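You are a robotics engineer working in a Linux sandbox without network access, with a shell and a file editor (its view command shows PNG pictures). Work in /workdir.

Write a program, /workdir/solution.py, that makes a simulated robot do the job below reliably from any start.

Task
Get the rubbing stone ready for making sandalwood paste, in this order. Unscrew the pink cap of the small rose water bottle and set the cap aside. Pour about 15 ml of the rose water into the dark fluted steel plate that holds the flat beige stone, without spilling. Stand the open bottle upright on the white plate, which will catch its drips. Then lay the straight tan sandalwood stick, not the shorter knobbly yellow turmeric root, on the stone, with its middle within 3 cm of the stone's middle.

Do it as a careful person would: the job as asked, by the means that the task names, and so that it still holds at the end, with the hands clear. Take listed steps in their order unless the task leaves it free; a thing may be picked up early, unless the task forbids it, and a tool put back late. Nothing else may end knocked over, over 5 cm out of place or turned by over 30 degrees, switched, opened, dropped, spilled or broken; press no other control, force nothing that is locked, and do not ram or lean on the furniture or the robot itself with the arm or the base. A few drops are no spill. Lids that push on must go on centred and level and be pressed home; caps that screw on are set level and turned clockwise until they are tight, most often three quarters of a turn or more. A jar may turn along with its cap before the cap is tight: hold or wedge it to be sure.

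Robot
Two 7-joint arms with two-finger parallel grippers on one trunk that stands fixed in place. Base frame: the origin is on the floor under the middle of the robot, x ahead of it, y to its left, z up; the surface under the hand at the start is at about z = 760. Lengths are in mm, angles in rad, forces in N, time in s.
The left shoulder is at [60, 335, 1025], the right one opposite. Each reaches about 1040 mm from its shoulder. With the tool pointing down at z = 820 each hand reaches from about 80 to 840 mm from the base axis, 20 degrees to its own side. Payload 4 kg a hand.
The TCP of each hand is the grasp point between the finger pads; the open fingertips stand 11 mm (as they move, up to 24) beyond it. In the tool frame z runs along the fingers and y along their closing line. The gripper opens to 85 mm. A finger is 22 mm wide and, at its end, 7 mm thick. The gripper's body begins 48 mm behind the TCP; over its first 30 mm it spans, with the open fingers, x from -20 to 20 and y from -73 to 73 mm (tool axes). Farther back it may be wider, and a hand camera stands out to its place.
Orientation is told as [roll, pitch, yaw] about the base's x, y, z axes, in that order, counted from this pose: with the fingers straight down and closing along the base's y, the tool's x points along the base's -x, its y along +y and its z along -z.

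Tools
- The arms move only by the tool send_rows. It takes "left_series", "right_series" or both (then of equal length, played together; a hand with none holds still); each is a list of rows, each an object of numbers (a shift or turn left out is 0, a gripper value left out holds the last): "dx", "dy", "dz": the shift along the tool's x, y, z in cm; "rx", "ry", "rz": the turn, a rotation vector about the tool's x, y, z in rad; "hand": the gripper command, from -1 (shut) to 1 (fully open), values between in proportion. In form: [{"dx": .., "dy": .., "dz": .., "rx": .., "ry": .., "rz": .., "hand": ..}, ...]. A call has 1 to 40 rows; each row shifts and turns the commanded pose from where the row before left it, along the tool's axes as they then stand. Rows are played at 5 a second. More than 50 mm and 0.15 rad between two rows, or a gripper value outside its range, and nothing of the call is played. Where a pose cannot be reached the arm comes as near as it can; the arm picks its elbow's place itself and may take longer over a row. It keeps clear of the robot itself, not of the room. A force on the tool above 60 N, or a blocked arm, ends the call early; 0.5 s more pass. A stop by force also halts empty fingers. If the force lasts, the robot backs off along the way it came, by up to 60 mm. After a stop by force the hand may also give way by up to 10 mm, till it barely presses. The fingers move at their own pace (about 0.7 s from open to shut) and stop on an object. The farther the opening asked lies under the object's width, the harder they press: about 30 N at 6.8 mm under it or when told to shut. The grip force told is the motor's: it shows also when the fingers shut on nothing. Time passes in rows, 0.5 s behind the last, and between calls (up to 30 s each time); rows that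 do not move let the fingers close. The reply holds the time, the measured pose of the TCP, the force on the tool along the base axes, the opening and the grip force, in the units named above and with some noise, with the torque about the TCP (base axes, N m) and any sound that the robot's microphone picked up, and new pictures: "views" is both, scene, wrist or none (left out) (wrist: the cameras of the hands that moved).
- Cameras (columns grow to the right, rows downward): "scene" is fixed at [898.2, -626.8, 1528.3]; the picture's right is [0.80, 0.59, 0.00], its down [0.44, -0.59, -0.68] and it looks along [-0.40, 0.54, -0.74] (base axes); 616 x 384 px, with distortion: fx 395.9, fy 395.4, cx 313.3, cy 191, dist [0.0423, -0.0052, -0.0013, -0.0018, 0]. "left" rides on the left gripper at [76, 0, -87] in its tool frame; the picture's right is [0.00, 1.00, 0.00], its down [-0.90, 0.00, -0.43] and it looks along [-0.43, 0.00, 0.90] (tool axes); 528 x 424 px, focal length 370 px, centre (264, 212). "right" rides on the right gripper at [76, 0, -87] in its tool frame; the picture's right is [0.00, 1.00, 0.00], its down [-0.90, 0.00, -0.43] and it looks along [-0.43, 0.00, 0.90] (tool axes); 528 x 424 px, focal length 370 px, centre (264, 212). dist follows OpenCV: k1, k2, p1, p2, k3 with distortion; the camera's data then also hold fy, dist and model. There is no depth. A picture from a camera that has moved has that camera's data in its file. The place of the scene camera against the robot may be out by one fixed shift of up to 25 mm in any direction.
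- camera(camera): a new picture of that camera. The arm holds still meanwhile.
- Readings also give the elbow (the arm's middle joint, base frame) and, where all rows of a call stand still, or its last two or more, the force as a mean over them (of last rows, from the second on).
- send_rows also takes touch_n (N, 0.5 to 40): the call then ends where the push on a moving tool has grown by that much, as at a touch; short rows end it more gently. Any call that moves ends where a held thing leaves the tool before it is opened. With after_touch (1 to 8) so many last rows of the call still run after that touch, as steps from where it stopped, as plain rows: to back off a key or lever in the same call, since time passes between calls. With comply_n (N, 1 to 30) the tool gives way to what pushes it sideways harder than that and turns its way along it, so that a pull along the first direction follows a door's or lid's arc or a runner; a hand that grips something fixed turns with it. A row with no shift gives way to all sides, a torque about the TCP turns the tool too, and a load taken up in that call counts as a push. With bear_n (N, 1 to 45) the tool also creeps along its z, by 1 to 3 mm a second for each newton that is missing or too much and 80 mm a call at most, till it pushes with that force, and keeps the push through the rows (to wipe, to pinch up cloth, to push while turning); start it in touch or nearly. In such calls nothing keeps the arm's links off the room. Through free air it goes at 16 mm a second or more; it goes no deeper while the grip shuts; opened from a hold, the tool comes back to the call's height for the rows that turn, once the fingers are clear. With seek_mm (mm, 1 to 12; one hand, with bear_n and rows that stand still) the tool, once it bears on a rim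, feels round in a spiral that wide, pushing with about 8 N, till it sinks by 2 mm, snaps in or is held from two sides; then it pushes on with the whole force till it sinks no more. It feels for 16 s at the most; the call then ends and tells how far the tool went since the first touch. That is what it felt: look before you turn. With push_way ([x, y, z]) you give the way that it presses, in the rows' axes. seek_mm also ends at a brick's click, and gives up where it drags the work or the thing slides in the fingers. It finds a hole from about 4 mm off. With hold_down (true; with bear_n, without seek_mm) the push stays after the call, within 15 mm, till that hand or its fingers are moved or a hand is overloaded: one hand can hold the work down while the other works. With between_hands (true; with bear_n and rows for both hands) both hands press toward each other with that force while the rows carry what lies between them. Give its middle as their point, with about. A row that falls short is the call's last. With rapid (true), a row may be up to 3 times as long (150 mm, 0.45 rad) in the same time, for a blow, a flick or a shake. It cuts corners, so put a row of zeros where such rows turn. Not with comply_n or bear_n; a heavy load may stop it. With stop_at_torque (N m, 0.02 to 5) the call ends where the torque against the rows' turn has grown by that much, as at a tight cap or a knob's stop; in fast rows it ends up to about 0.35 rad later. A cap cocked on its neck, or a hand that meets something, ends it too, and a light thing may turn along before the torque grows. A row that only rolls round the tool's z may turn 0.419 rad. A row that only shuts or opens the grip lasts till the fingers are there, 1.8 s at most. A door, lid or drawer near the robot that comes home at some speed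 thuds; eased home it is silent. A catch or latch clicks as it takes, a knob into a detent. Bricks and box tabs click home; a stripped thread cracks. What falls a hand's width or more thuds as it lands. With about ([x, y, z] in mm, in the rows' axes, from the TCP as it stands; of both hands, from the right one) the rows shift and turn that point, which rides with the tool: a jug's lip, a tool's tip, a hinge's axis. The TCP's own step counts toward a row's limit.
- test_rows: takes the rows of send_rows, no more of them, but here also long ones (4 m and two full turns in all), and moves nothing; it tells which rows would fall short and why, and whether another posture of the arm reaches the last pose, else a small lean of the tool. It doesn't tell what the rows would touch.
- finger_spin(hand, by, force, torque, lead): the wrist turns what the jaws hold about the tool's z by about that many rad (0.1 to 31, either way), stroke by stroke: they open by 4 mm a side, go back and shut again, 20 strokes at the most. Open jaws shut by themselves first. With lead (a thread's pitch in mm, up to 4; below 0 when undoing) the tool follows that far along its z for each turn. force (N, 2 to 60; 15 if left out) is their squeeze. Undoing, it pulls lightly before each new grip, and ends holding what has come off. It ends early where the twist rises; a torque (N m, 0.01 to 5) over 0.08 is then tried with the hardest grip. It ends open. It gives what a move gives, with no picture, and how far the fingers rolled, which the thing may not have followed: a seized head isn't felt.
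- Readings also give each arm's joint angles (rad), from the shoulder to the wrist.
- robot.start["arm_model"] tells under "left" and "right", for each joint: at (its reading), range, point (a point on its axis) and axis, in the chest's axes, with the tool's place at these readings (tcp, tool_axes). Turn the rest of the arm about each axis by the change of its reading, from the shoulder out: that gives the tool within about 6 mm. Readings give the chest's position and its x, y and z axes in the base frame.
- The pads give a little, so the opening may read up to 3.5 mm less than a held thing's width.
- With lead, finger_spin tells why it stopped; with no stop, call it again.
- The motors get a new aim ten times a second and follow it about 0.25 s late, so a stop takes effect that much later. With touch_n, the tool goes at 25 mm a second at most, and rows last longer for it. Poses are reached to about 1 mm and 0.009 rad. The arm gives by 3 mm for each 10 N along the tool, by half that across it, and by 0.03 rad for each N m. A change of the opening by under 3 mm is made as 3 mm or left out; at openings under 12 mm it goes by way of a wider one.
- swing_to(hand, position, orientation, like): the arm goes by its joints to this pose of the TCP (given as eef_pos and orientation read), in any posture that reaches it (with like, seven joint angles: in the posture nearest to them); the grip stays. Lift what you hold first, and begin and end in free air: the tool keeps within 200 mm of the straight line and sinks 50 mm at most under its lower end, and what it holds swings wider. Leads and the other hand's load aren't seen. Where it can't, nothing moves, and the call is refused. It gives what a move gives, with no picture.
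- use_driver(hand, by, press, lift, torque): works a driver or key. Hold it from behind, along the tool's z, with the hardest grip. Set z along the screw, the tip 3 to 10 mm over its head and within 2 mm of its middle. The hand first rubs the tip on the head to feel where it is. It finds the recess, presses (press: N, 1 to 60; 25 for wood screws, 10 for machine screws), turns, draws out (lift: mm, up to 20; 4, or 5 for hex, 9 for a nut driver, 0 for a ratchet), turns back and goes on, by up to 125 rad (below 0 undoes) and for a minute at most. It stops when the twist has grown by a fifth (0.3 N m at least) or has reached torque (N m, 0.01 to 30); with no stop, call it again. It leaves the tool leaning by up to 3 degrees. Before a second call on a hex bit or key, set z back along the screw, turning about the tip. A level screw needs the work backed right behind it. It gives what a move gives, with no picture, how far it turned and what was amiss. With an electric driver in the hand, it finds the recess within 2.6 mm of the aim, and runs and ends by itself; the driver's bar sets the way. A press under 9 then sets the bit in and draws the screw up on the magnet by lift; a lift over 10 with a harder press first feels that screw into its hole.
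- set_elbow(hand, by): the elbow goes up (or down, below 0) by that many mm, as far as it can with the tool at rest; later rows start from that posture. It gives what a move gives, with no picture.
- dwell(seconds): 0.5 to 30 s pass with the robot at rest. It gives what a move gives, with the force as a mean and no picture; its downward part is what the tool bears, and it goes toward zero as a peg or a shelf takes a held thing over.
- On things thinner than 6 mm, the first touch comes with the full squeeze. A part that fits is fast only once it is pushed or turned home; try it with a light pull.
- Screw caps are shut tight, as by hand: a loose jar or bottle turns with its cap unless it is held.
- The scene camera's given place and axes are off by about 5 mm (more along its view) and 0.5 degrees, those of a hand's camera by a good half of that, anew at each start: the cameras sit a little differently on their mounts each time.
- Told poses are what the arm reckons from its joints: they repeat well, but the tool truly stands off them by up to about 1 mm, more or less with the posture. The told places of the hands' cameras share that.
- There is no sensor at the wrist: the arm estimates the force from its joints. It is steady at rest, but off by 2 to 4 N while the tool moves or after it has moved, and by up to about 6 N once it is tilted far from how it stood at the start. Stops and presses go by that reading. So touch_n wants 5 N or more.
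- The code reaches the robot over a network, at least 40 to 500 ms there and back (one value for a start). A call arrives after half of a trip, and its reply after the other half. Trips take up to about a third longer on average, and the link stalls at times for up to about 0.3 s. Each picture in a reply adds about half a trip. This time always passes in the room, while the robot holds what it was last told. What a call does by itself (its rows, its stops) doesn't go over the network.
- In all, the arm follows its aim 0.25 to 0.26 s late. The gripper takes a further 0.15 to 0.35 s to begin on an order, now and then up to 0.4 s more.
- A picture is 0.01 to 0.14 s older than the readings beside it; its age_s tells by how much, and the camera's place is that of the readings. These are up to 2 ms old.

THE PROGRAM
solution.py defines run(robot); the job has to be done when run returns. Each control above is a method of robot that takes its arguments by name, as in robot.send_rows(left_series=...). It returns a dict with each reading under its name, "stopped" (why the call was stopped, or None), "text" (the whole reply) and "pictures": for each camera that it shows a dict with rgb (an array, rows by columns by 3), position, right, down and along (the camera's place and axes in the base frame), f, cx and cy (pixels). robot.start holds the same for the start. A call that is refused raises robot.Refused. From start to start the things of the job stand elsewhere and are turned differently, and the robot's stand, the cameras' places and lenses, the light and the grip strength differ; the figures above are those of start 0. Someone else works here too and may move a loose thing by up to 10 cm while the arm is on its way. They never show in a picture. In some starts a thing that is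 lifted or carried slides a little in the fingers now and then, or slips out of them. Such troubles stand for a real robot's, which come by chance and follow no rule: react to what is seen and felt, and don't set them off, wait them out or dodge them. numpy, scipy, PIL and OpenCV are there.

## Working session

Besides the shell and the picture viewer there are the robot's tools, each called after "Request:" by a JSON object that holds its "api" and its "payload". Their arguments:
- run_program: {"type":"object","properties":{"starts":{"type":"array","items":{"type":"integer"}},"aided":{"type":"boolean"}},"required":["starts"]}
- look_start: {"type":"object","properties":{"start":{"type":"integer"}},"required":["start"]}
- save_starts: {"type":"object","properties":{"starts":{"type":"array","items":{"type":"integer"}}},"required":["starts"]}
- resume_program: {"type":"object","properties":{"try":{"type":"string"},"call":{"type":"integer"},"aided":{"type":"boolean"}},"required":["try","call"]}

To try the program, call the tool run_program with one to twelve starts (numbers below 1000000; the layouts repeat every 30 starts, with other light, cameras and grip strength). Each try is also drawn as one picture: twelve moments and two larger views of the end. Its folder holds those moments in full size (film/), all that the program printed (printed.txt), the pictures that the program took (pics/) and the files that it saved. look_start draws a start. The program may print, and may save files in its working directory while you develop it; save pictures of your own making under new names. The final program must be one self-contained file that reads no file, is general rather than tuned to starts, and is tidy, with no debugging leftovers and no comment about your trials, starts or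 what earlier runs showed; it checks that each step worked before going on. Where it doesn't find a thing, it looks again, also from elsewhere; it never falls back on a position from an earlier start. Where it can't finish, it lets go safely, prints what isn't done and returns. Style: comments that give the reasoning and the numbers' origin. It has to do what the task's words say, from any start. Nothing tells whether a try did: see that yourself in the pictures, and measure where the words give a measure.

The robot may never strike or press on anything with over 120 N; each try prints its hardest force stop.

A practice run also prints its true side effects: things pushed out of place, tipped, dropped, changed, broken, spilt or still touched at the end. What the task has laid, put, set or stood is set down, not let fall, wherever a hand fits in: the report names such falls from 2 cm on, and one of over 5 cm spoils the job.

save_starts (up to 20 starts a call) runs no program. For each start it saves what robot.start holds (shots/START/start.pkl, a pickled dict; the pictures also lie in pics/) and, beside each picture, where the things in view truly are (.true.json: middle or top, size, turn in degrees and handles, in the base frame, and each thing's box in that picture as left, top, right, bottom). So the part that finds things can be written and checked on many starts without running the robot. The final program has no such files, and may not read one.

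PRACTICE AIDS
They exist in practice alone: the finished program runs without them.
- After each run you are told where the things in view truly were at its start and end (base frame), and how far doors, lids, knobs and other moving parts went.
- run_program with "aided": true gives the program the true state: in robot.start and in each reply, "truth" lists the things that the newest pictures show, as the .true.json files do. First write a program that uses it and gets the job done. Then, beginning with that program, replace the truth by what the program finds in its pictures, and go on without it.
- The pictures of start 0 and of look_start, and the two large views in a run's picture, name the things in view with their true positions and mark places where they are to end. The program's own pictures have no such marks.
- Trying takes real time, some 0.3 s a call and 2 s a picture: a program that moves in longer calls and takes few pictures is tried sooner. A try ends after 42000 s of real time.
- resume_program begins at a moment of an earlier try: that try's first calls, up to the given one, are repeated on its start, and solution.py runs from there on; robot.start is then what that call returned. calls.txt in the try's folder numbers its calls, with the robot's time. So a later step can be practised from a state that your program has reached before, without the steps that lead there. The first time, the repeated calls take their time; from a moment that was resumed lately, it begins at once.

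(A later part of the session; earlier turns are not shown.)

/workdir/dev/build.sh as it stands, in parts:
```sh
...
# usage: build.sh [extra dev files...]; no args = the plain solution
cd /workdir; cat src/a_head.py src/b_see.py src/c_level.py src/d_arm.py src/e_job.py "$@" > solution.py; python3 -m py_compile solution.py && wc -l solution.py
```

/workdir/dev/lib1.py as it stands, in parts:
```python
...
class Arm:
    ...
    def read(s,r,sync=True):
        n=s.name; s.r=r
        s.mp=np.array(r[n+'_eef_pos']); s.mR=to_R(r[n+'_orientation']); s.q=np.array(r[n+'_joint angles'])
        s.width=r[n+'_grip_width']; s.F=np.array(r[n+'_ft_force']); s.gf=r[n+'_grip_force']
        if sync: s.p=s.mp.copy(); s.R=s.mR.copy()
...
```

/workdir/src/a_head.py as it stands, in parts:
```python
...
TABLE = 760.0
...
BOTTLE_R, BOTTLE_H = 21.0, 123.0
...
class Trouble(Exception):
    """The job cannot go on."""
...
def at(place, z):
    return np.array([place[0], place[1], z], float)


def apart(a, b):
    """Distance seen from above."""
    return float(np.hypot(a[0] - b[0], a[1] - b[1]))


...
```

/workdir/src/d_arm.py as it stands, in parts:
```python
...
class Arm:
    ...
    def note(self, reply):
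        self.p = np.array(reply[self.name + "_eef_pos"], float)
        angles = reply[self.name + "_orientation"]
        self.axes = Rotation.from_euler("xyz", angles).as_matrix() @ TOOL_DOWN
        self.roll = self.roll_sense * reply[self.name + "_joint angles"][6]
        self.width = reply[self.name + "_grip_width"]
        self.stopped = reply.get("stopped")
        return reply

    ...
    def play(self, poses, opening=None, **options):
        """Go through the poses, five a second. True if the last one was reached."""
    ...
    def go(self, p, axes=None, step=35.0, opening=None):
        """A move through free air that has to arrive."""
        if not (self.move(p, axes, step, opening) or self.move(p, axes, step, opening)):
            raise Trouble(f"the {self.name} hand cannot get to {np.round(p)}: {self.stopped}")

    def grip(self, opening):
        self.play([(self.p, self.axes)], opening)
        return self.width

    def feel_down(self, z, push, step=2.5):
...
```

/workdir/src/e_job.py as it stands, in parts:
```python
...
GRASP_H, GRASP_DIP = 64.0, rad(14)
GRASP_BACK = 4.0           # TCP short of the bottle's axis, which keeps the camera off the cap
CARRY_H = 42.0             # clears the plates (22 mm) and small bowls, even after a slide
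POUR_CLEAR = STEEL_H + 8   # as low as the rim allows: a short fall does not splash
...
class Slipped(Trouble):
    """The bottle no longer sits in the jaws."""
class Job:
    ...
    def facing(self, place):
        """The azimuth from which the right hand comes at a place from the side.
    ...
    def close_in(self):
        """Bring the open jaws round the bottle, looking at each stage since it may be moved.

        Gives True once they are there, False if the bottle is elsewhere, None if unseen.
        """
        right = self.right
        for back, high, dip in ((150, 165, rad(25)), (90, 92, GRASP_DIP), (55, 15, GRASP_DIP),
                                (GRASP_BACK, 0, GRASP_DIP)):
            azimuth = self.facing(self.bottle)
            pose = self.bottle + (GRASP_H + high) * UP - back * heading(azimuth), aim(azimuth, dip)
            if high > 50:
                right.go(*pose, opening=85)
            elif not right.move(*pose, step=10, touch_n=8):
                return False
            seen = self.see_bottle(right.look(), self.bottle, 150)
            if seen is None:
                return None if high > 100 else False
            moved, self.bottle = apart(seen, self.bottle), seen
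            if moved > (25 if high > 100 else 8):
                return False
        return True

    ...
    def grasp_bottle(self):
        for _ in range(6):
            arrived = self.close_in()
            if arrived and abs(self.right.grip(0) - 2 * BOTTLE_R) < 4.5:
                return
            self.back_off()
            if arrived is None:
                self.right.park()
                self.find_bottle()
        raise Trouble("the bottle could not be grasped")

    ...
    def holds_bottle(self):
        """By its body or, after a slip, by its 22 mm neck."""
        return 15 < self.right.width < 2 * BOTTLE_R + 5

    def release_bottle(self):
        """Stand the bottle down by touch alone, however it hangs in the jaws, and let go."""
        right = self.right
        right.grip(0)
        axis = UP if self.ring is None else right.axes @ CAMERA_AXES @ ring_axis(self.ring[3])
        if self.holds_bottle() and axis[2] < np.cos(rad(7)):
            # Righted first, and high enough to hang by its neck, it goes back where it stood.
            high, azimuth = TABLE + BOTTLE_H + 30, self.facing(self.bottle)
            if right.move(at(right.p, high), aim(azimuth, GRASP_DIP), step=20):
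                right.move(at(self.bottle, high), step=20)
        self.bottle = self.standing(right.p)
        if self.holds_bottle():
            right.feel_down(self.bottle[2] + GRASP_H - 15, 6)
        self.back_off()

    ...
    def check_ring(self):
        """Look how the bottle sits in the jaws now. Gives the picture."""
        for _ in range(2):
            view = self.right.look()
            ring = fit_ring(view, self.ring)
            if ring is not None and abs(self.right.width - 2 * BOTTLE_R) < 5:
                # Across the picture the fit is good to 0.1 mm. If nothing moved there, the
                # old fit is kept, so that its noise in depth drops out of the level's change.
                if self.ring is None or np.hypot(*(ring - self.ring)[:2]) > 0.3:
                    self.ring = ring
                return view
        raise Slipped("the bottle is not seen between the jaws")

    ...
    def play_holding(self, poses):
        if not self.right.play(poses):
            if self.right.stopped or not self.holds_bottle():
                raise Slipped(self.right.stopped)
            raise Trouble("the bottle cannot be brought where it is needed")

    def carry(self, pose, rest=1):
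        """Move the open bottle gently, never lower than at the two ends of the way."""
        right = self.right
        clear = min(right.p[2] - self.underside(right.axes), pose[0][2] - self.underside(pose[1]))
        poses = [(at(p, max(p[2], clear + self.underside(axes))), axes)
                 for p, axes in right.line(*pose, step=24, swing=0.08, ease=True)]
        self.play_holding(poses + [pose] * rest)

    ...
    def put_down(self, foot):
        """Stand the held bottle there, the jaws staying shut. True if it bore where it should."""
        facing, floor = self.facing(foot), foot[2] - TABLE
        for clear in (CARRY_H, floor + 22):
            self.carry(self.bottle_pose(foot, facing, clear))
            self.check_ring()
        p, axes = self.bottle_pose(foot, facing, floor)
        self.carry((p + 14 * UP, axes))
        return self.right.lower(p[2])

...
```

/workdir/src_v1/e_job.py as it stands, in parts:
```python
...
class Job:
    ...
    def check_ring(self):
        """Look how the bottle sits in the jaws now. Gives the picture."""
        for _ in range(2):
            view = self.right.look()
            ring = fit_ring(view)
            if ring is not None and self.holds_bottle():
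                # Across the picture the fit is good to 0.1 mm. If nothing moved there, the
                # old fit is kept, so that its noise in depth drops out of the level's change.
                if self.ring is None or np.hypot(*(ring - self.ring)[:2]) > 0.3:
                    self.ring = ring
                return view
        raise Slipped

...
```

```bash
cd /workdir; python - <<'E'
def sub(path, old, new):
    t=open(path).read(); assert t.count(old)==1,(old,t.count(old)); open(path,'w').write(t.replace(old,new))
D='src/d_arm.py'; E='src/e_job.py'
sub(D,'''        self.stopped = reply.get("stopped")
''','''        self.squeeze = reply[self.name + "_grip_force"]
        self.stopped = reply.get("stopped")
''')
sub(D,'''        self.play([(self.p, self.axes)], opening)
        return self.width
''','''        self.play([(self.p, self.axes)], opening)
''')
sub(E,'''CARRY_H = 42.0 ''','''# 4 mm under the bottle's width gives about 20 N, ample for its weight. Jaws told to shut
# would snap onto the shoulder of a slipping bottle and could flick it over.
CARRY_OPENING = 2 * BOTTLE_R - 4
CARRY_H = 42.0 ''')
sub(E,'''            if arrived and abs(self.right.grip(0) - 2 * BOTTLE_R) < 4.5:
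                return
''','''            if arrived:
                self.right.grip(0)
                if self.holds_bottle():
                    return
''')
sub(E,'''        """By its body or, after a slip, by its 22 mm neck."""
        return 15 < self.right.width < 2 * BOTTLE_R + 5
''','''        """The pads give a little, so the opening may read 3.5 mm less than the bottle."""
        return abs(self.right.width - 2 * BOTTLE_R) < 5 and self.right.squeeze > 4
''')
sub(E,'''however it hangs in the jaws, and let go."""
        right = self.right
        right.grip(0)
''','''however it sits in the jaws, and let go."""
        right = self.right
        right.grip(CARRY_OPENING)
''')
sub(E,'''            # Righted first, and high enough to hang by its neck, it goes back where it stood.
            high, azimuth = TABLE + BOTTLE_H + 30, self.facing(self.bottle)
''','''            # Righted first, with room for a slide of 30 mm, it goes back where it stood.
            high, azimuth = TABLE + GRASP_H + POUR_CLEAR + 30, self.facing(self.bottle)
''')
sub(E,'if ring is not None and abs(self.right.width - 2 * BOTTLE_R) < 5:','if ring is not None and self.holds_bottle():')
sub(E,'''        if not self.right.play(poses):
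            if self.right.stopped or not self.holds_bottle():
                raise Slipped(self.right.stopped)
            raise Trouble("the bottle cannot be brought where it is needed")
''','''        arrived = self.right.play(poses)
        if self.right.stopped or not self.holds_bottle():
            raise Slipped("the bottle was lost or has met something")
        if not arrived:
            raise Trouble("the bottle cannot be brought where it is needed")
''')
sub(E,'''        right = self.right
        self.check_ring()
        self.carry((at(right.p, TABLE + CARRY_H''','''        right = self.right
        right.grip(CARRY_OPENING)
        self.check_ring()
        self.carry((at(right.p, TABLE + CARRY_H''')
sub(E,'''        for clear in (CARRY_H, floor + 22):
''','''        for clear in (CARRY_H, floor + 22) if apart(self.right.p, foot) > 25 else (floor + 22,):
''')
E
grep -n "grip(" src/e_job.py | head -30; dev/build.sh dev/trace.py
```

```text
134:        right.grip(85)
143:                self.right.grip(0)
160:            right.grip(60)
162:            right.grip(0)
171:        right.grip(CARRY_OPENING)
249:        right.grip(CARRY_OPENING)
318:            left.grip(0)
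320:                left.grip(44)
323:            right.grip(0)
356:        left.grip(0)
373:                left.grip(50)
562:            left.grip(0)
566:        left.grip(31)
590:        left.grip(36)
619:            self.left.grip(44)
1277 solution.py
```

Request:
{"api": "run_program", "payload": {"starts": [67,70,71,72,73,74,75,76,77,78,79]}}

```text
start 67: the program ran to its end; ended at 288 s after 125 calls; force stops 0; side effects: none; picture: runs/032_start67/film.png
truly, at the start (base frame, mm): rose water bottle middle [436.0, -104.0, 821.0], turned -79.0 degrees; fluted steel plate middle [725.0, 199.0, 771.0], turned -90.0 degrees; side plate middle [401.0, -324.0, 770.0], turned -90.0 degrees; sandalwood stick middle [642.0, 29.0, 768.0], turned 0.0 degrees; rubbing stone top [718.0, 191.0, 775.0], turned -90.0 degrees; lid middle [436.0, -104.0, 878.0], turned -79.0 degrees; rubbing stone middle [725.0, 192.0, 769.0], turned -90.0 degrees; lid middle [750.0, -270.0, 800.0], turned -90.0 degrees; face-pack spatula middle [695.0, -136.0, 764.0], turned 7.0 degrees; almond middle [645.0, 414.0, 764.0], turned -50.0 degrees; little glass jar middle [750.0, -270.0, 781.0], turned -90.0 degrees; teaspoon middle [705.0, -185.0, 767.0], turned -4.0 degrees; sponge middle [710.0, -430.0, 776.0]; small steel bowl middle [695.0, -55.0, 775.0], turned -90.0 degrees; part-rubbed almond middle [710.0, 450.0, 768.0], turned -91.0 degrees; almond middle [695.0, 461.0, 768.0], turned -70.0 degrees
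truly, at the end (base frame, mm): rose water bottle middle [401.0, -322.0, 828.0], turned -85.0 degrees; fluted steel plate middle [725.0, 199.0, 771.0], turned -90.0 degrees; side plate middle [401.0, -324.0, 770.0], turned -90.0 degrees; sandalwood stick middle [727.0, 195.0, 783.0], turned -12.0 degrees; rubbing stone top [718.0, 191.0, 775.0], turned -90.0 degrees; wide steel bowl middle [695.0, 475.0, 776.0], turned -90.0 degrees; almond middle [645.0, 414.0, 764.0], turned -50.0 degrees; lid middle [536.0, 391.0, 768.0], turned 174.0 degrees; nutmeg middle [720.0, 620.0, 769.0], turned -70.0 degrees; turmeric root middle [815.0, 500.0, 767.0], turned -25.0 degrees; hand mirror middle [690.0, 800.0, 766.0], turned -82.0 degrees; sponge middle [710.0, -430.0, 776.0]; lid middle [750.0, -270.0, 800.0], turned -90.0 degrees
truly, parts that move: dial turns from 0 (shut) to 355 (open) degrees: 0 at the start, 0 to 0 on the way, 0 at the end
Tilted to 89.5 degrees: the level went from 44.7 to 33.2 mm.
Poured 14.4 ml.
The stick lies 2 mm from the stone's middle.
Done.

start 70: the program ran to its end; ended at 268 s after 127 calls; force stops 0; side effects: none; picture: runs/032_start70/film.png
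truly, at the start (base frame, mm): rose water bottle middle [399.0, 4.0, 821.0], turned -145.0 degrees; fluted steel plate middle [725.0, 149.0, 771.0], turned -90.0 degrees; side plate middle [465.0, -193.0, 770.0], turned 127.0 degrees; sandalwood stick middle [715.0, 22.0, 768.0], turned 0.0 degrees; rubbing stone top [718.0, 141.0, 775.0], turned -90.0 degrees; lid middle [399.0, 4.0, 878.0], turned -145.0 degrees; almond middle [645.0, 364.0, 764.0], turned -50.0 degrees; face-pack spatula middle [695.0, -186.0, 764.0], turned 7.0 degrees; rubbing stone middle [725.0, 142.0, 769.0], turned -90.0 degrees; small steel bowl middle [695.0, -105.0, 775.0], turned -90.0 degrees; teaspoon middle [705.0, -235.0, 767.0], turned -4.0 degrees; lid middle [750.0, -320.0, 800.0], turned -90.0 degrees; almond middle [680.0, 428.0, 768.0], turned 105.0 degrees; wide steel bowl middle [695.0, 425.0, 776.0], turned -90.0 degrees; little glass jar middle [750.0, -320.0, 781.0], turned -90.0 degrees; almond middle [698.0, 441.0, 768.0], turned 80.0 degrees
truly, at the end (base frame, mm): rose water bottle middle [463.0, -194.0, 828.0], turned -156.0 degrees; fluted steel plate middle [725.0, 149.0, 771.0], turned -90.0 degrees; side plate middle [465.0, -193.0, 770.0], turned 127.0 degrees; sandalwood stick middle [726.0, 143.0, 783.0], turned -16.0 degrees; rubbing stone top [718.0, 141.0, 775.0], turned -90.0 degrees; almond middle [650.0, 511.0, 764.0], turned 30.0 degrees; almond middle [680.0, 428.0, 768.0], turned 105.0 degrees; wide steel bowl middle [695.0, 425.0, 776.0], turned -90.0 degrees; almond middle [698.0, 441.0, 768.0], turned 80.0 degrees; lid middle [536.0, 399.0, 768.0], turned 122.0 degrees; nutmeg middle [720.0, 570.0, 769.0], turned -70.0 degrees; almond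 middle [715.0, 424.0, 768.0], turned -85.0 degrees; almond middle [645.0, 364.0, 764.0], turned -50.0 degrees; hand mirror middle [690.0, 750.0, 766.0], turned -82.0 degrees; turmeric root middle [815.0, 451.0, 767.0], turned -25.0 degrees; sponge middle [710.0, -480.0, 776.0]
truly, parts that move: dial turns from 0 (shut) to 355 (open) degrees: 0 at the start, 0 to 0 on the way, 0 at the end
Tilted to 85.9 degrees: the level went from 57.1 to 45.2 mm.
Poured 15.0 ml.
The stick lies 2 mm from the stone's middle.
Done.

start 71: the program ran to its end; ended at 264 s after 127 calls; force stops 0; side effects: none; picture: runs/032_start71/film.png
truly, at the start (base frame, mm): rose water bottle middle [520.0, 72.0, 821.0], turned -70.0 degrees; fluted steel plate middle [776.0, 249.0, 771.0], turned -90.0 degrees; side plate middle [496.0, -107.0, 770.0], turned 98.0 degrees; sandalwood stick middle [798.0, 88.0, 768.0], turned 0.0 degrees; rubbing stone top [768.0, 241.0, 775.0], turned -90.0 degrees; lid middle [520.0, 72.0, 878.0], turned -70.0 degrees; almond middle [695.0, 464.0, 764.0], turned -50.0 degrees
truly, at the end (base frame, mm): rose water bottle middle [497.0, -103.0, 828.0], turned -65.0 degrees; fluted steel plate middle [776.0, 249.0, 771.0], turned -90.0 degrees; side plate middle [496.0, -107.0, 770.0], turned 98.0 degrees; sandalwood stick middle [775.0, 244.0, 783.0], turned -8.0 degrees; rubbing stone top [768.0, 241.0, 775.0], turned -90.0 degrees; lid middle [551.0, 432.0, 768.0], turned -176.0 degrees; almond middle [695.0, 464.0, 764.0], turned -50.0 degrees; wide steel bowl middle [745.0, 525.0, 776.0], turned -90.0 degrees; turmeric root middle [865.0, 550.0, 767.0], turned -25.0 degrees; rubbing stone middle [776.0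, 242.0, 769.0], turned -90.0 degrees
truly, parts that move: left table drawer slides from 0 (shut) to 300 (open) mm: 0 at the start, 0 to 0 on the way, 0 at the end; dial turns from 0 (shut) to 355 (open) degrees: 0 at the start, 0 to 0 on the way, 0 at the end
Tilted to 87.4 degrees: the level went from 51.9 to 39.7 mm.
Poured 15.3 ml.
The stick lies 2 mm from the stone's middle.
Done.

start 72: the program ran to its end; ended at 256 s after 127 calls; force stops 0; side effects: none; picture: runs/032_start72/film.png
truly, at the start (base frame, mm): rose water bottle middle [492.0, 46.0, 821.0], turned -29.0 degrees; fluted steel plate middle [725.0, 199.0, 771.0], turned -90.0 degrees; side plate middle [456.0, -197.0, 770.0], turned 159.0 degrees; sandalwood stick middle [618.0, 67.0, 768.0], turned 0.0 degrees; rubbing stone top [718.0, 191.0, 775.0], turned -90.0 degrees; lid middle [492.0, 46.0, 878.0], turned -29.0 degrees; rubbing stone middle [725.0, 192.0, 769.0], turned -90.0 degrees; almond middle [645.0, 414.0, 764.0], turned -50.0 degrees; almond middle [695.0, 461.0, 768.0], turned -70.0 degrees; almond middle [680.0, 478.0, 768.0], turned 105.0 degrees; wide steel bowl middle [695.0, 475.0, 776.0], turned -90.0 degrees; small steel bowl middle [695.0, -55.0, 775.0], turned -90.0 degrees; face-pack spatula middle [695.0, -136.0, 764.0], turned 7.0 degrees; almond middle [698.0, 491.0, 768.0], turned 80.0 degrees; almond middle [715.0, 474.0, 768.0], turned -85.0 degrees; teaspoon middle [705.0, -185.0, 767.0], turned -4.0 degrees
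truly, at the end (base frame, mm): rose water bottle middle [458.0, -199.0, 828.0], turned -21.0 degrees; fluted steel plate middle [725.0, 199.0, 771.0], turned -90.0 degrees; side plate middle [456.0, -197.0, 770.0], turned 159.0 degrees; sandalwood stick middle [726.0, 193.0, 783.0], turned -13.0 degrees; rubbing stone top [718.0, 191.0, 775.0], turned -90.0 degrees; almond middle [650.0, 561.0, 764.0], turned 30.0 degrees; almond middle [680.0, 478.0, 768.0], turned 105.0 degrees; wide steel bowl middle [695.0, 475.0, 776.0], turned -90.0 degrees; almond middle [698.0, 491.0, 768.0], turned 80.0 degrees; almond middle [695.0, 461.0, 768.0], turned -70.0 degrees; almond middle [715.0, 474.0, 768.0], turned -85.0 degrees; almond middle [645.0, 414.0, 764.0], turned -50.0 degrees; lid middle [538.0, 400.0, 768.0], turned -133.0 degrees; nutmeg middle [720.0, 620.0, 769.0], turned -70.0 degrees; turmeric root middle [815.0, 500.0, 767.0], turned -25.0 degrees; hand mirror middle [690.0, 800.0, 766.0], turned -82.0 degrees
Tilted to 86.2 degrees: the level went from 56.0 to 45.1 mm.
Poured 13.6 ml.
The stick lies 2 mm from the stone's middle.
Done.

start 73: the program ran to its end; ended at 269 s after 125 calls; force stops 0; side effects: none; picture: runs/032_start73/film.png
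truly, at the start (base frame, mm): rose water bottle middle [619.0, 217.0, 821.0], turned -60.0 degrees; fluted steel plate middle [775.0, 199.0, 771.0], turned -90.0 degrees; side plate middle [511.0, -320.0, 770.0], turned 106.0 degrees; sandalwood stick middle [755.0, 27.0, 768.0], turned 0.0 degrees; rubbing stone top [768.0, 191.0, 775.0], turned -90.0 degrees; lid middle [619.0, 217.0, 878.0], turned -60.0 degrees; almond middle [695.0, 414.0, 764.0], turned -50.0 degrees; rubbing stone middle [775.0, 192.0, 769.0], turned -90.0 degrees; wide steel bowl middle [745.0, 475.0, 776.0], turned -90.0 degrees
truly, at the end (base frame, mm): rose water bottle middle [510.0, -320.0, 828.0], turned -81.0 degrees; fluted steel plate middle [775.0, 199.0, 771.0], turned -90.0 degrees; side plate middle [511.0, -320.0, 770.0], turned 106.0 degrees; sandalwood stick middle [775.0, 194.0, 783.0], turned -11.0 degrees; rubbing stone top [768.0, 191.0, 775.0], turned -90.0 degrees; lid middle [550.0, 401.0, 768.0], turned -170.0 degrees; wide steel bowl middle [745.0, 475.0, 776.0], turned -90.0 degrees; almond middle [695.0, 414.0, 764.0], turned -50.0 degrees; nutmeg middle [770.0, 620.0, 769.0], turned -70.0 degrees; turmeric root middle [865.0, 500.0, 767.0], turned -25.0 degrees; hand mirror middle [740.0, 800.0, 766.0], turned -82.0 degrees
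truly, parts that move: dial turns from 0 (shut) to 355 (open) degrees: 0 at the start, 0 to 0 on the way, 0 at the end
Tilted to 88.4 degrees: the level went from 48.5 to 37.7 mm.
Poured 13.6 ml.
The stick lies 0 mm from the stone's middle.
Done.

start 74: the program ran to its end; ended at 289 s after 125 calls; force stops 0; side effects: none; picture: runs/032_start74/film.png
truly, at the start (base frame, mm): rose water bottle middle [574.0, 15.0, 821.0], turned 62.0 degrees; fluted steel plate middle [775.0, 149.0, 771.0], turned -90.0 degrees; side plate middle [464.0, -347.0, 770.0], turned -10.0 degrees; sandalwood stick middle [661.0, 15.0, 768.0], turned 0.0 degrees; rubbing stone top [768.0, 141.0, 775.0], turned -90.0 degrees; lid middle [574.0, 15.0, 878.0], turned 62.0 degrees; rubbing stone middle [775.0, 142.0, 769.0], turned -90.0 degrees; almond middle [695.0, 364.0, 764.0], turned -50.0 degrees; face-pack spatula middle [745.0, -186.0, 764.0], turned 7.0 degrees; almond middle [745.0, 411.0, 768.0], turned -70.0 degrees; almond middle [730.0, 428.0, 768.0], turned 105.0 degrees; lid middle [800.0, -320.0, 800.0], turned -90.0 degrees; wide steel bowl middle [745.0, 425.0, 776.0], turned -90.0 degrees; teaspoon middle [755.0, -235.0, 767.0], turned -4.0 degrees; small steel bowl middle [745.0, -105.0, 775.0], turned -90.0 degrees; almond middle [748.0, 441.0, 768.0], turned 80.0 degrees
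truly, at the end (base frame, mm): rose water bottle middle [464.0, -347.0, 828.0], turned 62.0 degrees; fluted steel plate middle [775.0, 149.0, 771.0], turned -90.0 degrees; side plate middle [464.0, -347.0, 770.0], turned -10.0 degrees; sandalwood stick middle [773.0, 146.0, 783.0], turned -15.0 degrees; rubbing stone top [768.0, 141.0, 775.0], turned -90.0 degrees; almond middle [700.0, 511.0, 764.0], turned 30.0 degrees; lid middle [550.0, 399.0, 768.0], turned -57.0 degrees; almond middle [730.0, 428.0, 768.0], turned 105.0 degrees; wide steel bowl middle [745.0, 425.0, 776.0], turned -90.0 degrees; almond middle [748.0, 441.0, 768.0], turned 80.0 degrees; nutmeg middle [770.0, 570.0, 769.0], turned -70.0 degrees; almond middle [745.0, 411.0, 768.0], turned -70.0 degrees; almond middle [695.0, 364.0, 764.0], turned -50.0 degrees; almond middle [765.0, 424.0, 768.0], turned -85.0 degrees; hand mirror middle [740.0, 750.0, 766.0], turned -82.0 degrees; turmeric root middle [865.0, 450.0, 767.0], turned -25.0 degrees
Tilted to 85.7 degrees: the level went from 57.8 to 45.9 mm.
Poured 14.9 ml.
The stick lies 2 mm from the stone's middle.
Done.

start 75: the program ran to its end; ended at 310 s after 127 calls; force stops 0; side effects: none; picture: runs/032_start75/film.png
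truly, at the start (base frame, mm): rose water bottle middle [420.0, 145.0, 821.0], turned 83.0 degrees; fluted steel plate middle [776.0, 249.0, 771.0], turned -90.0 degrees; side plate middle [455.0, -126.0, 770.0], turned 179.0 degrees; sandalwood stick middle [757.0, 103.0, 768.0], turned 0.0 degrees; rubbing stone top [768.0, 241.0, 775.0], turned -90.0 degrees; lid middle [420.0, 145.0, 878.0], turned 83.0 degrees; almond middle [695.0, 464.0, 764.0], turned -50.0 degrees; almond middle [730.0, 528.0, 768.0], turned 105.0 degrees; almond middle [745.0, 511.0, 768.0], turned -70.0 degrees; wide steel bowl middle [745.0, 525.0, 776.0], turned -90.0 degrees; part-rubbed almond middle [760.0, 500.0, 768.0], turned -91.0 degrees; almond middle [748.0, 541.0, 768.0], turned 80.0 degrees; face-pack spatula middle [745.0, -86.0, 764.0], turned 7.0 degrees; almond middle [700.0, 611.0, 764.0], turned 30.0 degrees; almond middle [765.0, 524.0, 768.0], turned -85.0 degrees; small steel bowl middle [745.0, -5.0, 775.0], turned -90.0 degrees
truly, at the end (base frame, mm): rose water bottle middle [454.0, -126.0, 828.0], turned 85.0 degrees; fluted steel plate middle [776.0, 249.0, 771.0], turned -90.0 degrees; side plate middle [455.0, -126.0, 770.0], turned 179.0 degrees; sandalwood stick middle [775.0, 245.0, 783.0], turned -7.0 degrees; rubbing stone top [768.0, 241.0, 775.0], turned -90.0 degrees; lid middle [550.0, 427.0, 768.0], turned 4.0 degrees; almond middle [695.0, 464.0, 764.0], turned -50.0 degrees; almond middle [730.0, 528.0, 768.0], turned 105.0 degrees; wide steel bowl middle [745.0, 525.0, 776.0], turned -90.0 degrees; almond middle [700.0, 611.0, 764.0], turned 30.0 degrees; almond middle [745.0, 511.0, 768.0], turned -70.0 degrees; almond middle [748.0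, 541.0, 768.0], turned 80.0 degrees; almond middle [765.0, 524.0, 768.0], turned -85.0 degrees; nutmeg middle [770.0, 670.0, 769.0], turned -70.0 degrees; turmeric root middle [865.0, 550.0, 767.0], turned -25.0 degrees; rubbing stone middle [776.0, 242.0, 769.0], turned -90.0 degrees
Tilted to 87.5 degrees: the level went from 51.7 to 39.7 mm.
Poured 15.1 ml.
The stick lies 2 mm from the stone's middle.
Done.

start 76: the program ran to its end; ended at 283 s after 126 calls; force stops 0; side effects: none; picture: runs/032_start76/film.png
truly, at the start (base frame, mm): rose water bottle middle [589.0, 157.0, 821.0], turned -115.0 degrees; fluted steel plate middle [725.0, 199.0, 771.0], turned -90.0 degrees; side plate middle [475.0, -283.0, 770.0], turned 13.0 degrees; sandalwood stick middle [625.0, 69.0, 768.0], turned 0.0 degrees; rubbing stone top [718.0, 191.0, 775.0], turned -90.0 degrees; lid middle [589.0, 157.0, 878.0], turned -115.0 degrees; almond middle [645.0, 414.0, 764.0], turned -50.0 degrees; almond middle [680.0, 478.0, 768.0], turned 105.0 degrees; almond middle [695.0, 461.0, 768.0], turned -70.0 degrees; wide steel bowl middle [695.0, 475.0, 776.0], turned -90.0 degrees; part-rubbed almond middle [710.0, 450.0, 768.0], turned -91.0 degrees; almond middle [698.0, 491.0, 768.0], turned 80.0 degrees; almond middle [715.0, 474.0, 768.0], turned -85.0 degrees; almond middle [650.0, 561.0, 764.0], turned 30.0 degrees; rubbing stone middle [725.0, 192.0, 769.0], turned -90.0 degrees; small steel bowl middle [695.0, -55.0, 775.0], turned -90.0 degrees
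truly, at the end (base frame, mm): rose water bottle middle [474.0, -285.0, 828.0], turned -117.0 degrees; fluted steel plate middle [725.0, 199.0, 771.0], turned -90.0 degrees; side plate middle [475.0, -283.0, 770.0], turned 13.0 degrees; sandalwood stick middle [727.0, 194.0, 783.0], turned -12.0 degrees; rubbing stone top [718.0, 191.0, 775.0], turned -90.0 degrees; almond middle [650.0, 561.0, 764.0], turned 30.0 degrees; almond middle [680.0, 478.0, 768.0], turned 105.0 degrees; wide steel bowl middle [695.0, 475.0, 776.0], turned -90.0 degrees; almond middle [698.0, 491.0, 768.0], turned 80.0 degrees; almond middle [695.0, 461.0, 768.0], turned -70.0 degrees; almond middle [645.0, 414.0, 764.0], turned -50.0 degrees; almond middle [715.0, 474.0, 768.0], turned -85.0 degrees; lid middle [537.0, 399.0, 768.0], turned 135.0 degrees; nutmeg middle [720.0, 620.0, 769.0], turned -70.0 degrees; turmeric root middle [815.0, 500.0, 767.0], turned -25.0 degrees; hand mirror middle [690.0, 800.0, 766.0], turned -82.0 degrees
Tilted to 87.8 degrees: the level went from 50.6 to 38.9 mm.
Poured 14.6 ml.
The stick lies 3 mm from the stone's middle.
Done.

start 77: the program ran to its end; ended at 262 s after 124 calls; force stops 0; side effects: none; picture: runs/032_start77/film.png
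truly, at the start (base frame, mm): rose water bottle middle [565.0, 202.0, 821.0], turned -166.0 degrees; fluted steel plate middle [775.0, 199.0, 771.0], turned -90.0 degrees; side plate middle [472.0, -145.0, 770.0], turned -2.0 degrees; sandalwood stick middle [734.0, 35.0, 768.0], turned 0.0 degrees; rubbing stone top [768.0, 191.0, 775.0], turned -90.0 degrees; lid middle [565.0, 202.0, 878.0], turned -166.0 degrees; almond middle [695.0, 414.0, 764.0], turned -50.0 degrees; rubbing stone middle [775.0, 192.0, 769.0], turned -90.0 degrees; almond middle [730.0, 478.0, 768.0], turned 105.0 degrees; almond middle [745.0, 461.0, 768.0], turned -70.0 degrees; wide steel bowl middle [745.0, 475.0, 776.0], turned -90.0 degrees; small steel bowl middle [745.0, -55.0, 775.0], turned -90.0 degrees; part-rubbed almond middle [760.0, 450.0, 768.0], turned -91.0 degrees; face-pack spatula middle [745.0, -136.0, 764.0], turned 7.0 degrees; almond middle [748.0, 491.0, 768.0], turned 80.0 degrees; almond middle [765.0, 474.0, 768.0], turned -85.0 degrees
truly, at the end (base frame, mm): rose water bottle middle [472.0, -144.0, 828.0], turned -149.0 degrees; fluted steel plate middle [775.0, 199.0, 771.0], turned -90.0 degrees; side plate middle [472.0, -145.0, 770.0], turned -2.0 degrees; sandalwood stick middle [776.0, 193.0, 783.0], turned -11.0 degrees; rubbing stone top [768.0, 191.0, 775.0], turned -90.0 degrees; almond middle [700.0, 561.0, 764.0], turned 30.0 degrees; lid middle [549.0, 400.0, 768.0], turned 95.0 degrees; almond middle [730.0, 478.0, 768.0], turned 105.0 degrees; wide steel bowl middle [745.0, 475.0, 776.0], turned -90.0 degrees; almond middle [695.0, 414.0, 764.0], turned -50.0 degrees; almond middle [748.0, 491.0, 768.0], turned 80.0 degrees; almond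 middle [745.0, 461.0, 768.0], turned -70.0 degrees; almond middle [765.0, 474.0, 768.0], turned -85.0 degrees; nutmeg middle [770.0, 620.0, 769.0], turned -70.0 degrees; turmeric root middle [865.0, 500.0, 767.0], turned -25.0 degrees; hand mirror middle [740.0, 800.0, 766.0], turned -82.0 degrees
Tilted to 89.5 degrees: the level went from 45.0 to 32.4 mm.
Poured 15.8 ml.
The stick lies 1 mm from the stone's middle.
Done.

start 78: the program ran to its end; ended at 299 s after 151 calls; force stops 0; side effects: none; picture: runs/032_start78/film.png
truly, at the start (base frame, mm): rose water bottle middle [438.0, 197.0, 821.0], turned -31.0 degrees; fluted steel plate middle [775.0, 199.0, 771.0], turned -90.0 degrees; side plate middle [545.0, -202.0, 770.0], turned -76.0 degrees; sandalwood stick middle [925.0, 80.0, 768.0], turned 0.0 degrees; rubbing stone top [768.0, 191.0, 775.0], turned -90.0 degrees; lid middle [438.0, 197.0, 878.0], turned -31.0 degrees; almond middle [695.0, 414.0, 764.0], turned -50.0 degrees; almond middle [730.0, 478.0, 768.0], turned 105.0 degrees; almond middle [745.0, 461.0, 768.0], turned -70.0 degrees; wide steel bowl middle [745.0, 475.0, 776.0], turned -90.0 degrees; part-rubbed almond middle [760.0, 450.0, 768.0], turned -91.0 degrees; almond middle [748.0, 491.0, 768.0], turned 80.0 degrees; almond middle [765.0, 474.0, 768.0], turned -85.0 degrees
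truly, at the end (base frame, mm): rose water bottle middle [546.0, -203.0, 828.0], turned -51.0 degrees; fluted steel plate middle [775.0, 199.0, 771.0], turned -90.0 degrees; side plate middle [545.0, -202.0, 770.0], turned -76.0 degrees; sandalwood stick middle [776.0, 191.0, 783.0], turned -11.0 degrees; rubbing stone top [768.0, 191.0, 775.0], turned -90.0 degrees; lid middle [550.0, 400.0, 768.0], turned 4.0 degrees; wide steel bowl middle [745.0, 475.0, 776.0], turned -90.0 degrees; almond middle [695.0, 414.0, 764.0], turned -50.0 degrees; nutmeg middle [770.0, 620.0, 769.0], turned -70.0 degrees; turmeric root middle [865.0, 500.0, 767.0], turned -25.0 degrees; hand mirror middle [740.0, 800.0, 766.0], turned -82.0 degrees
truly, parts that move: dial turns from 0 (shut) to 355 (open) degrees: 0 at the start, 0 to 0 on the way, 0 at the end
The cap is not in the fingers: looking for it.
Tilted to 87.3 degrees: the level went from 52.4 to 39.5 mm.
Poured 16.2 ml.
The stick lies 3 mm from the stone's middle.
Done.

start 79: the program ran to its end; ended at 338 s after 143 calls; force stops 0; side effects: none; picture: runs/032_start79/film.png
truly, at the start (base frame, mm): rose water bottle middle [495.0, 192.0, 821.0], turned 20.0 degrees; fluted steel plate middle [775.0, 149.0, 771.0], turned -90.0 degrees; side plate middle [551.0, -67.0, 770.0], turned -93.0 degrees; sandalwood stick middle [930.0, -20.0, 768.0], turned 0.0 degrees; rubbing stone top [768.0, 141.0, 775.0], turned -90.0 degrees; lid middle [495.0, 192.0, 878.0], turned 20.0 degrees; almond middle [695.0, 364.0, 764.0], turned -50.0 degrees; almond middle [730.0, 428.0, 768.0], turned 105.0 degrees; wide steel bowl middle [745.0, 425.0, 776.0], turned -90.0 degrees; almond middle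 [745.0, 411.0, 768.0], turned -70.0 degrees; almond middle [700.0, 511.0, 764.0], turned 30.0 degrees; almond middle [748.0, 441.0, 768.0], turned 80.0 degrees; part-rubbed almond middle [760.0, 400.0, 768.0], turned -91.0 degrees; almond middle [765.0, 424.0, 768.0], turned -85.0 degrees; small steel bowl middle [745.0, -105.0, 775.0], turned -90.0 degrees; face-pack spatula middle [745.0, -186.0, 764.0], turned 7.0 degrees
truly, at the end (base frame, mm): rose water bottle middle [550.0, -67.0, 828.0], turned 2.0 degrees; fluted steel plate middle [775.0, 149.0, 771.0], turned -90.0 degrees; side plate middle [551.0, -67.0, 770.0], turned -93.0 degrees; sandalwood stick middle [775.0, 144.0, 783.0], turned -15.0 degrees; rubbing stone top [768.0, 141.0, 775.0], turned -90.0 degrees; lid middle [549.0, 401.0, 768.0], turned -67.0 degrees; wide steel bowl middle [745.0, 425.0, 776.0], turned -90.0 degrees; nutmeg middle [770.0, 570.0, 769.0], turned -70.0 degrees; almond middle [695.0, 364.0, 764.0], turned -50.0 degrees; hand mirror middle [740.0, 750.0, 766.0], turned -82.0 degrees; turmeric root middle [865.0, 451.0, 767.0], turned -25.0 degrees
truly, parts that move: dial turns from 0 (shut) to 355 (open) degrees: 0 at the start, 0 to 0 on the way, 0 at the end
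The bottle has slipped in the jaws: standing it down and taking it anew.
Tilted to 86.8 degrees: the level went from 53.9 to 42.5 mm.
Poured 14.3 ml.
The stick lies 2 mm from the stone's middle.
Done.
```

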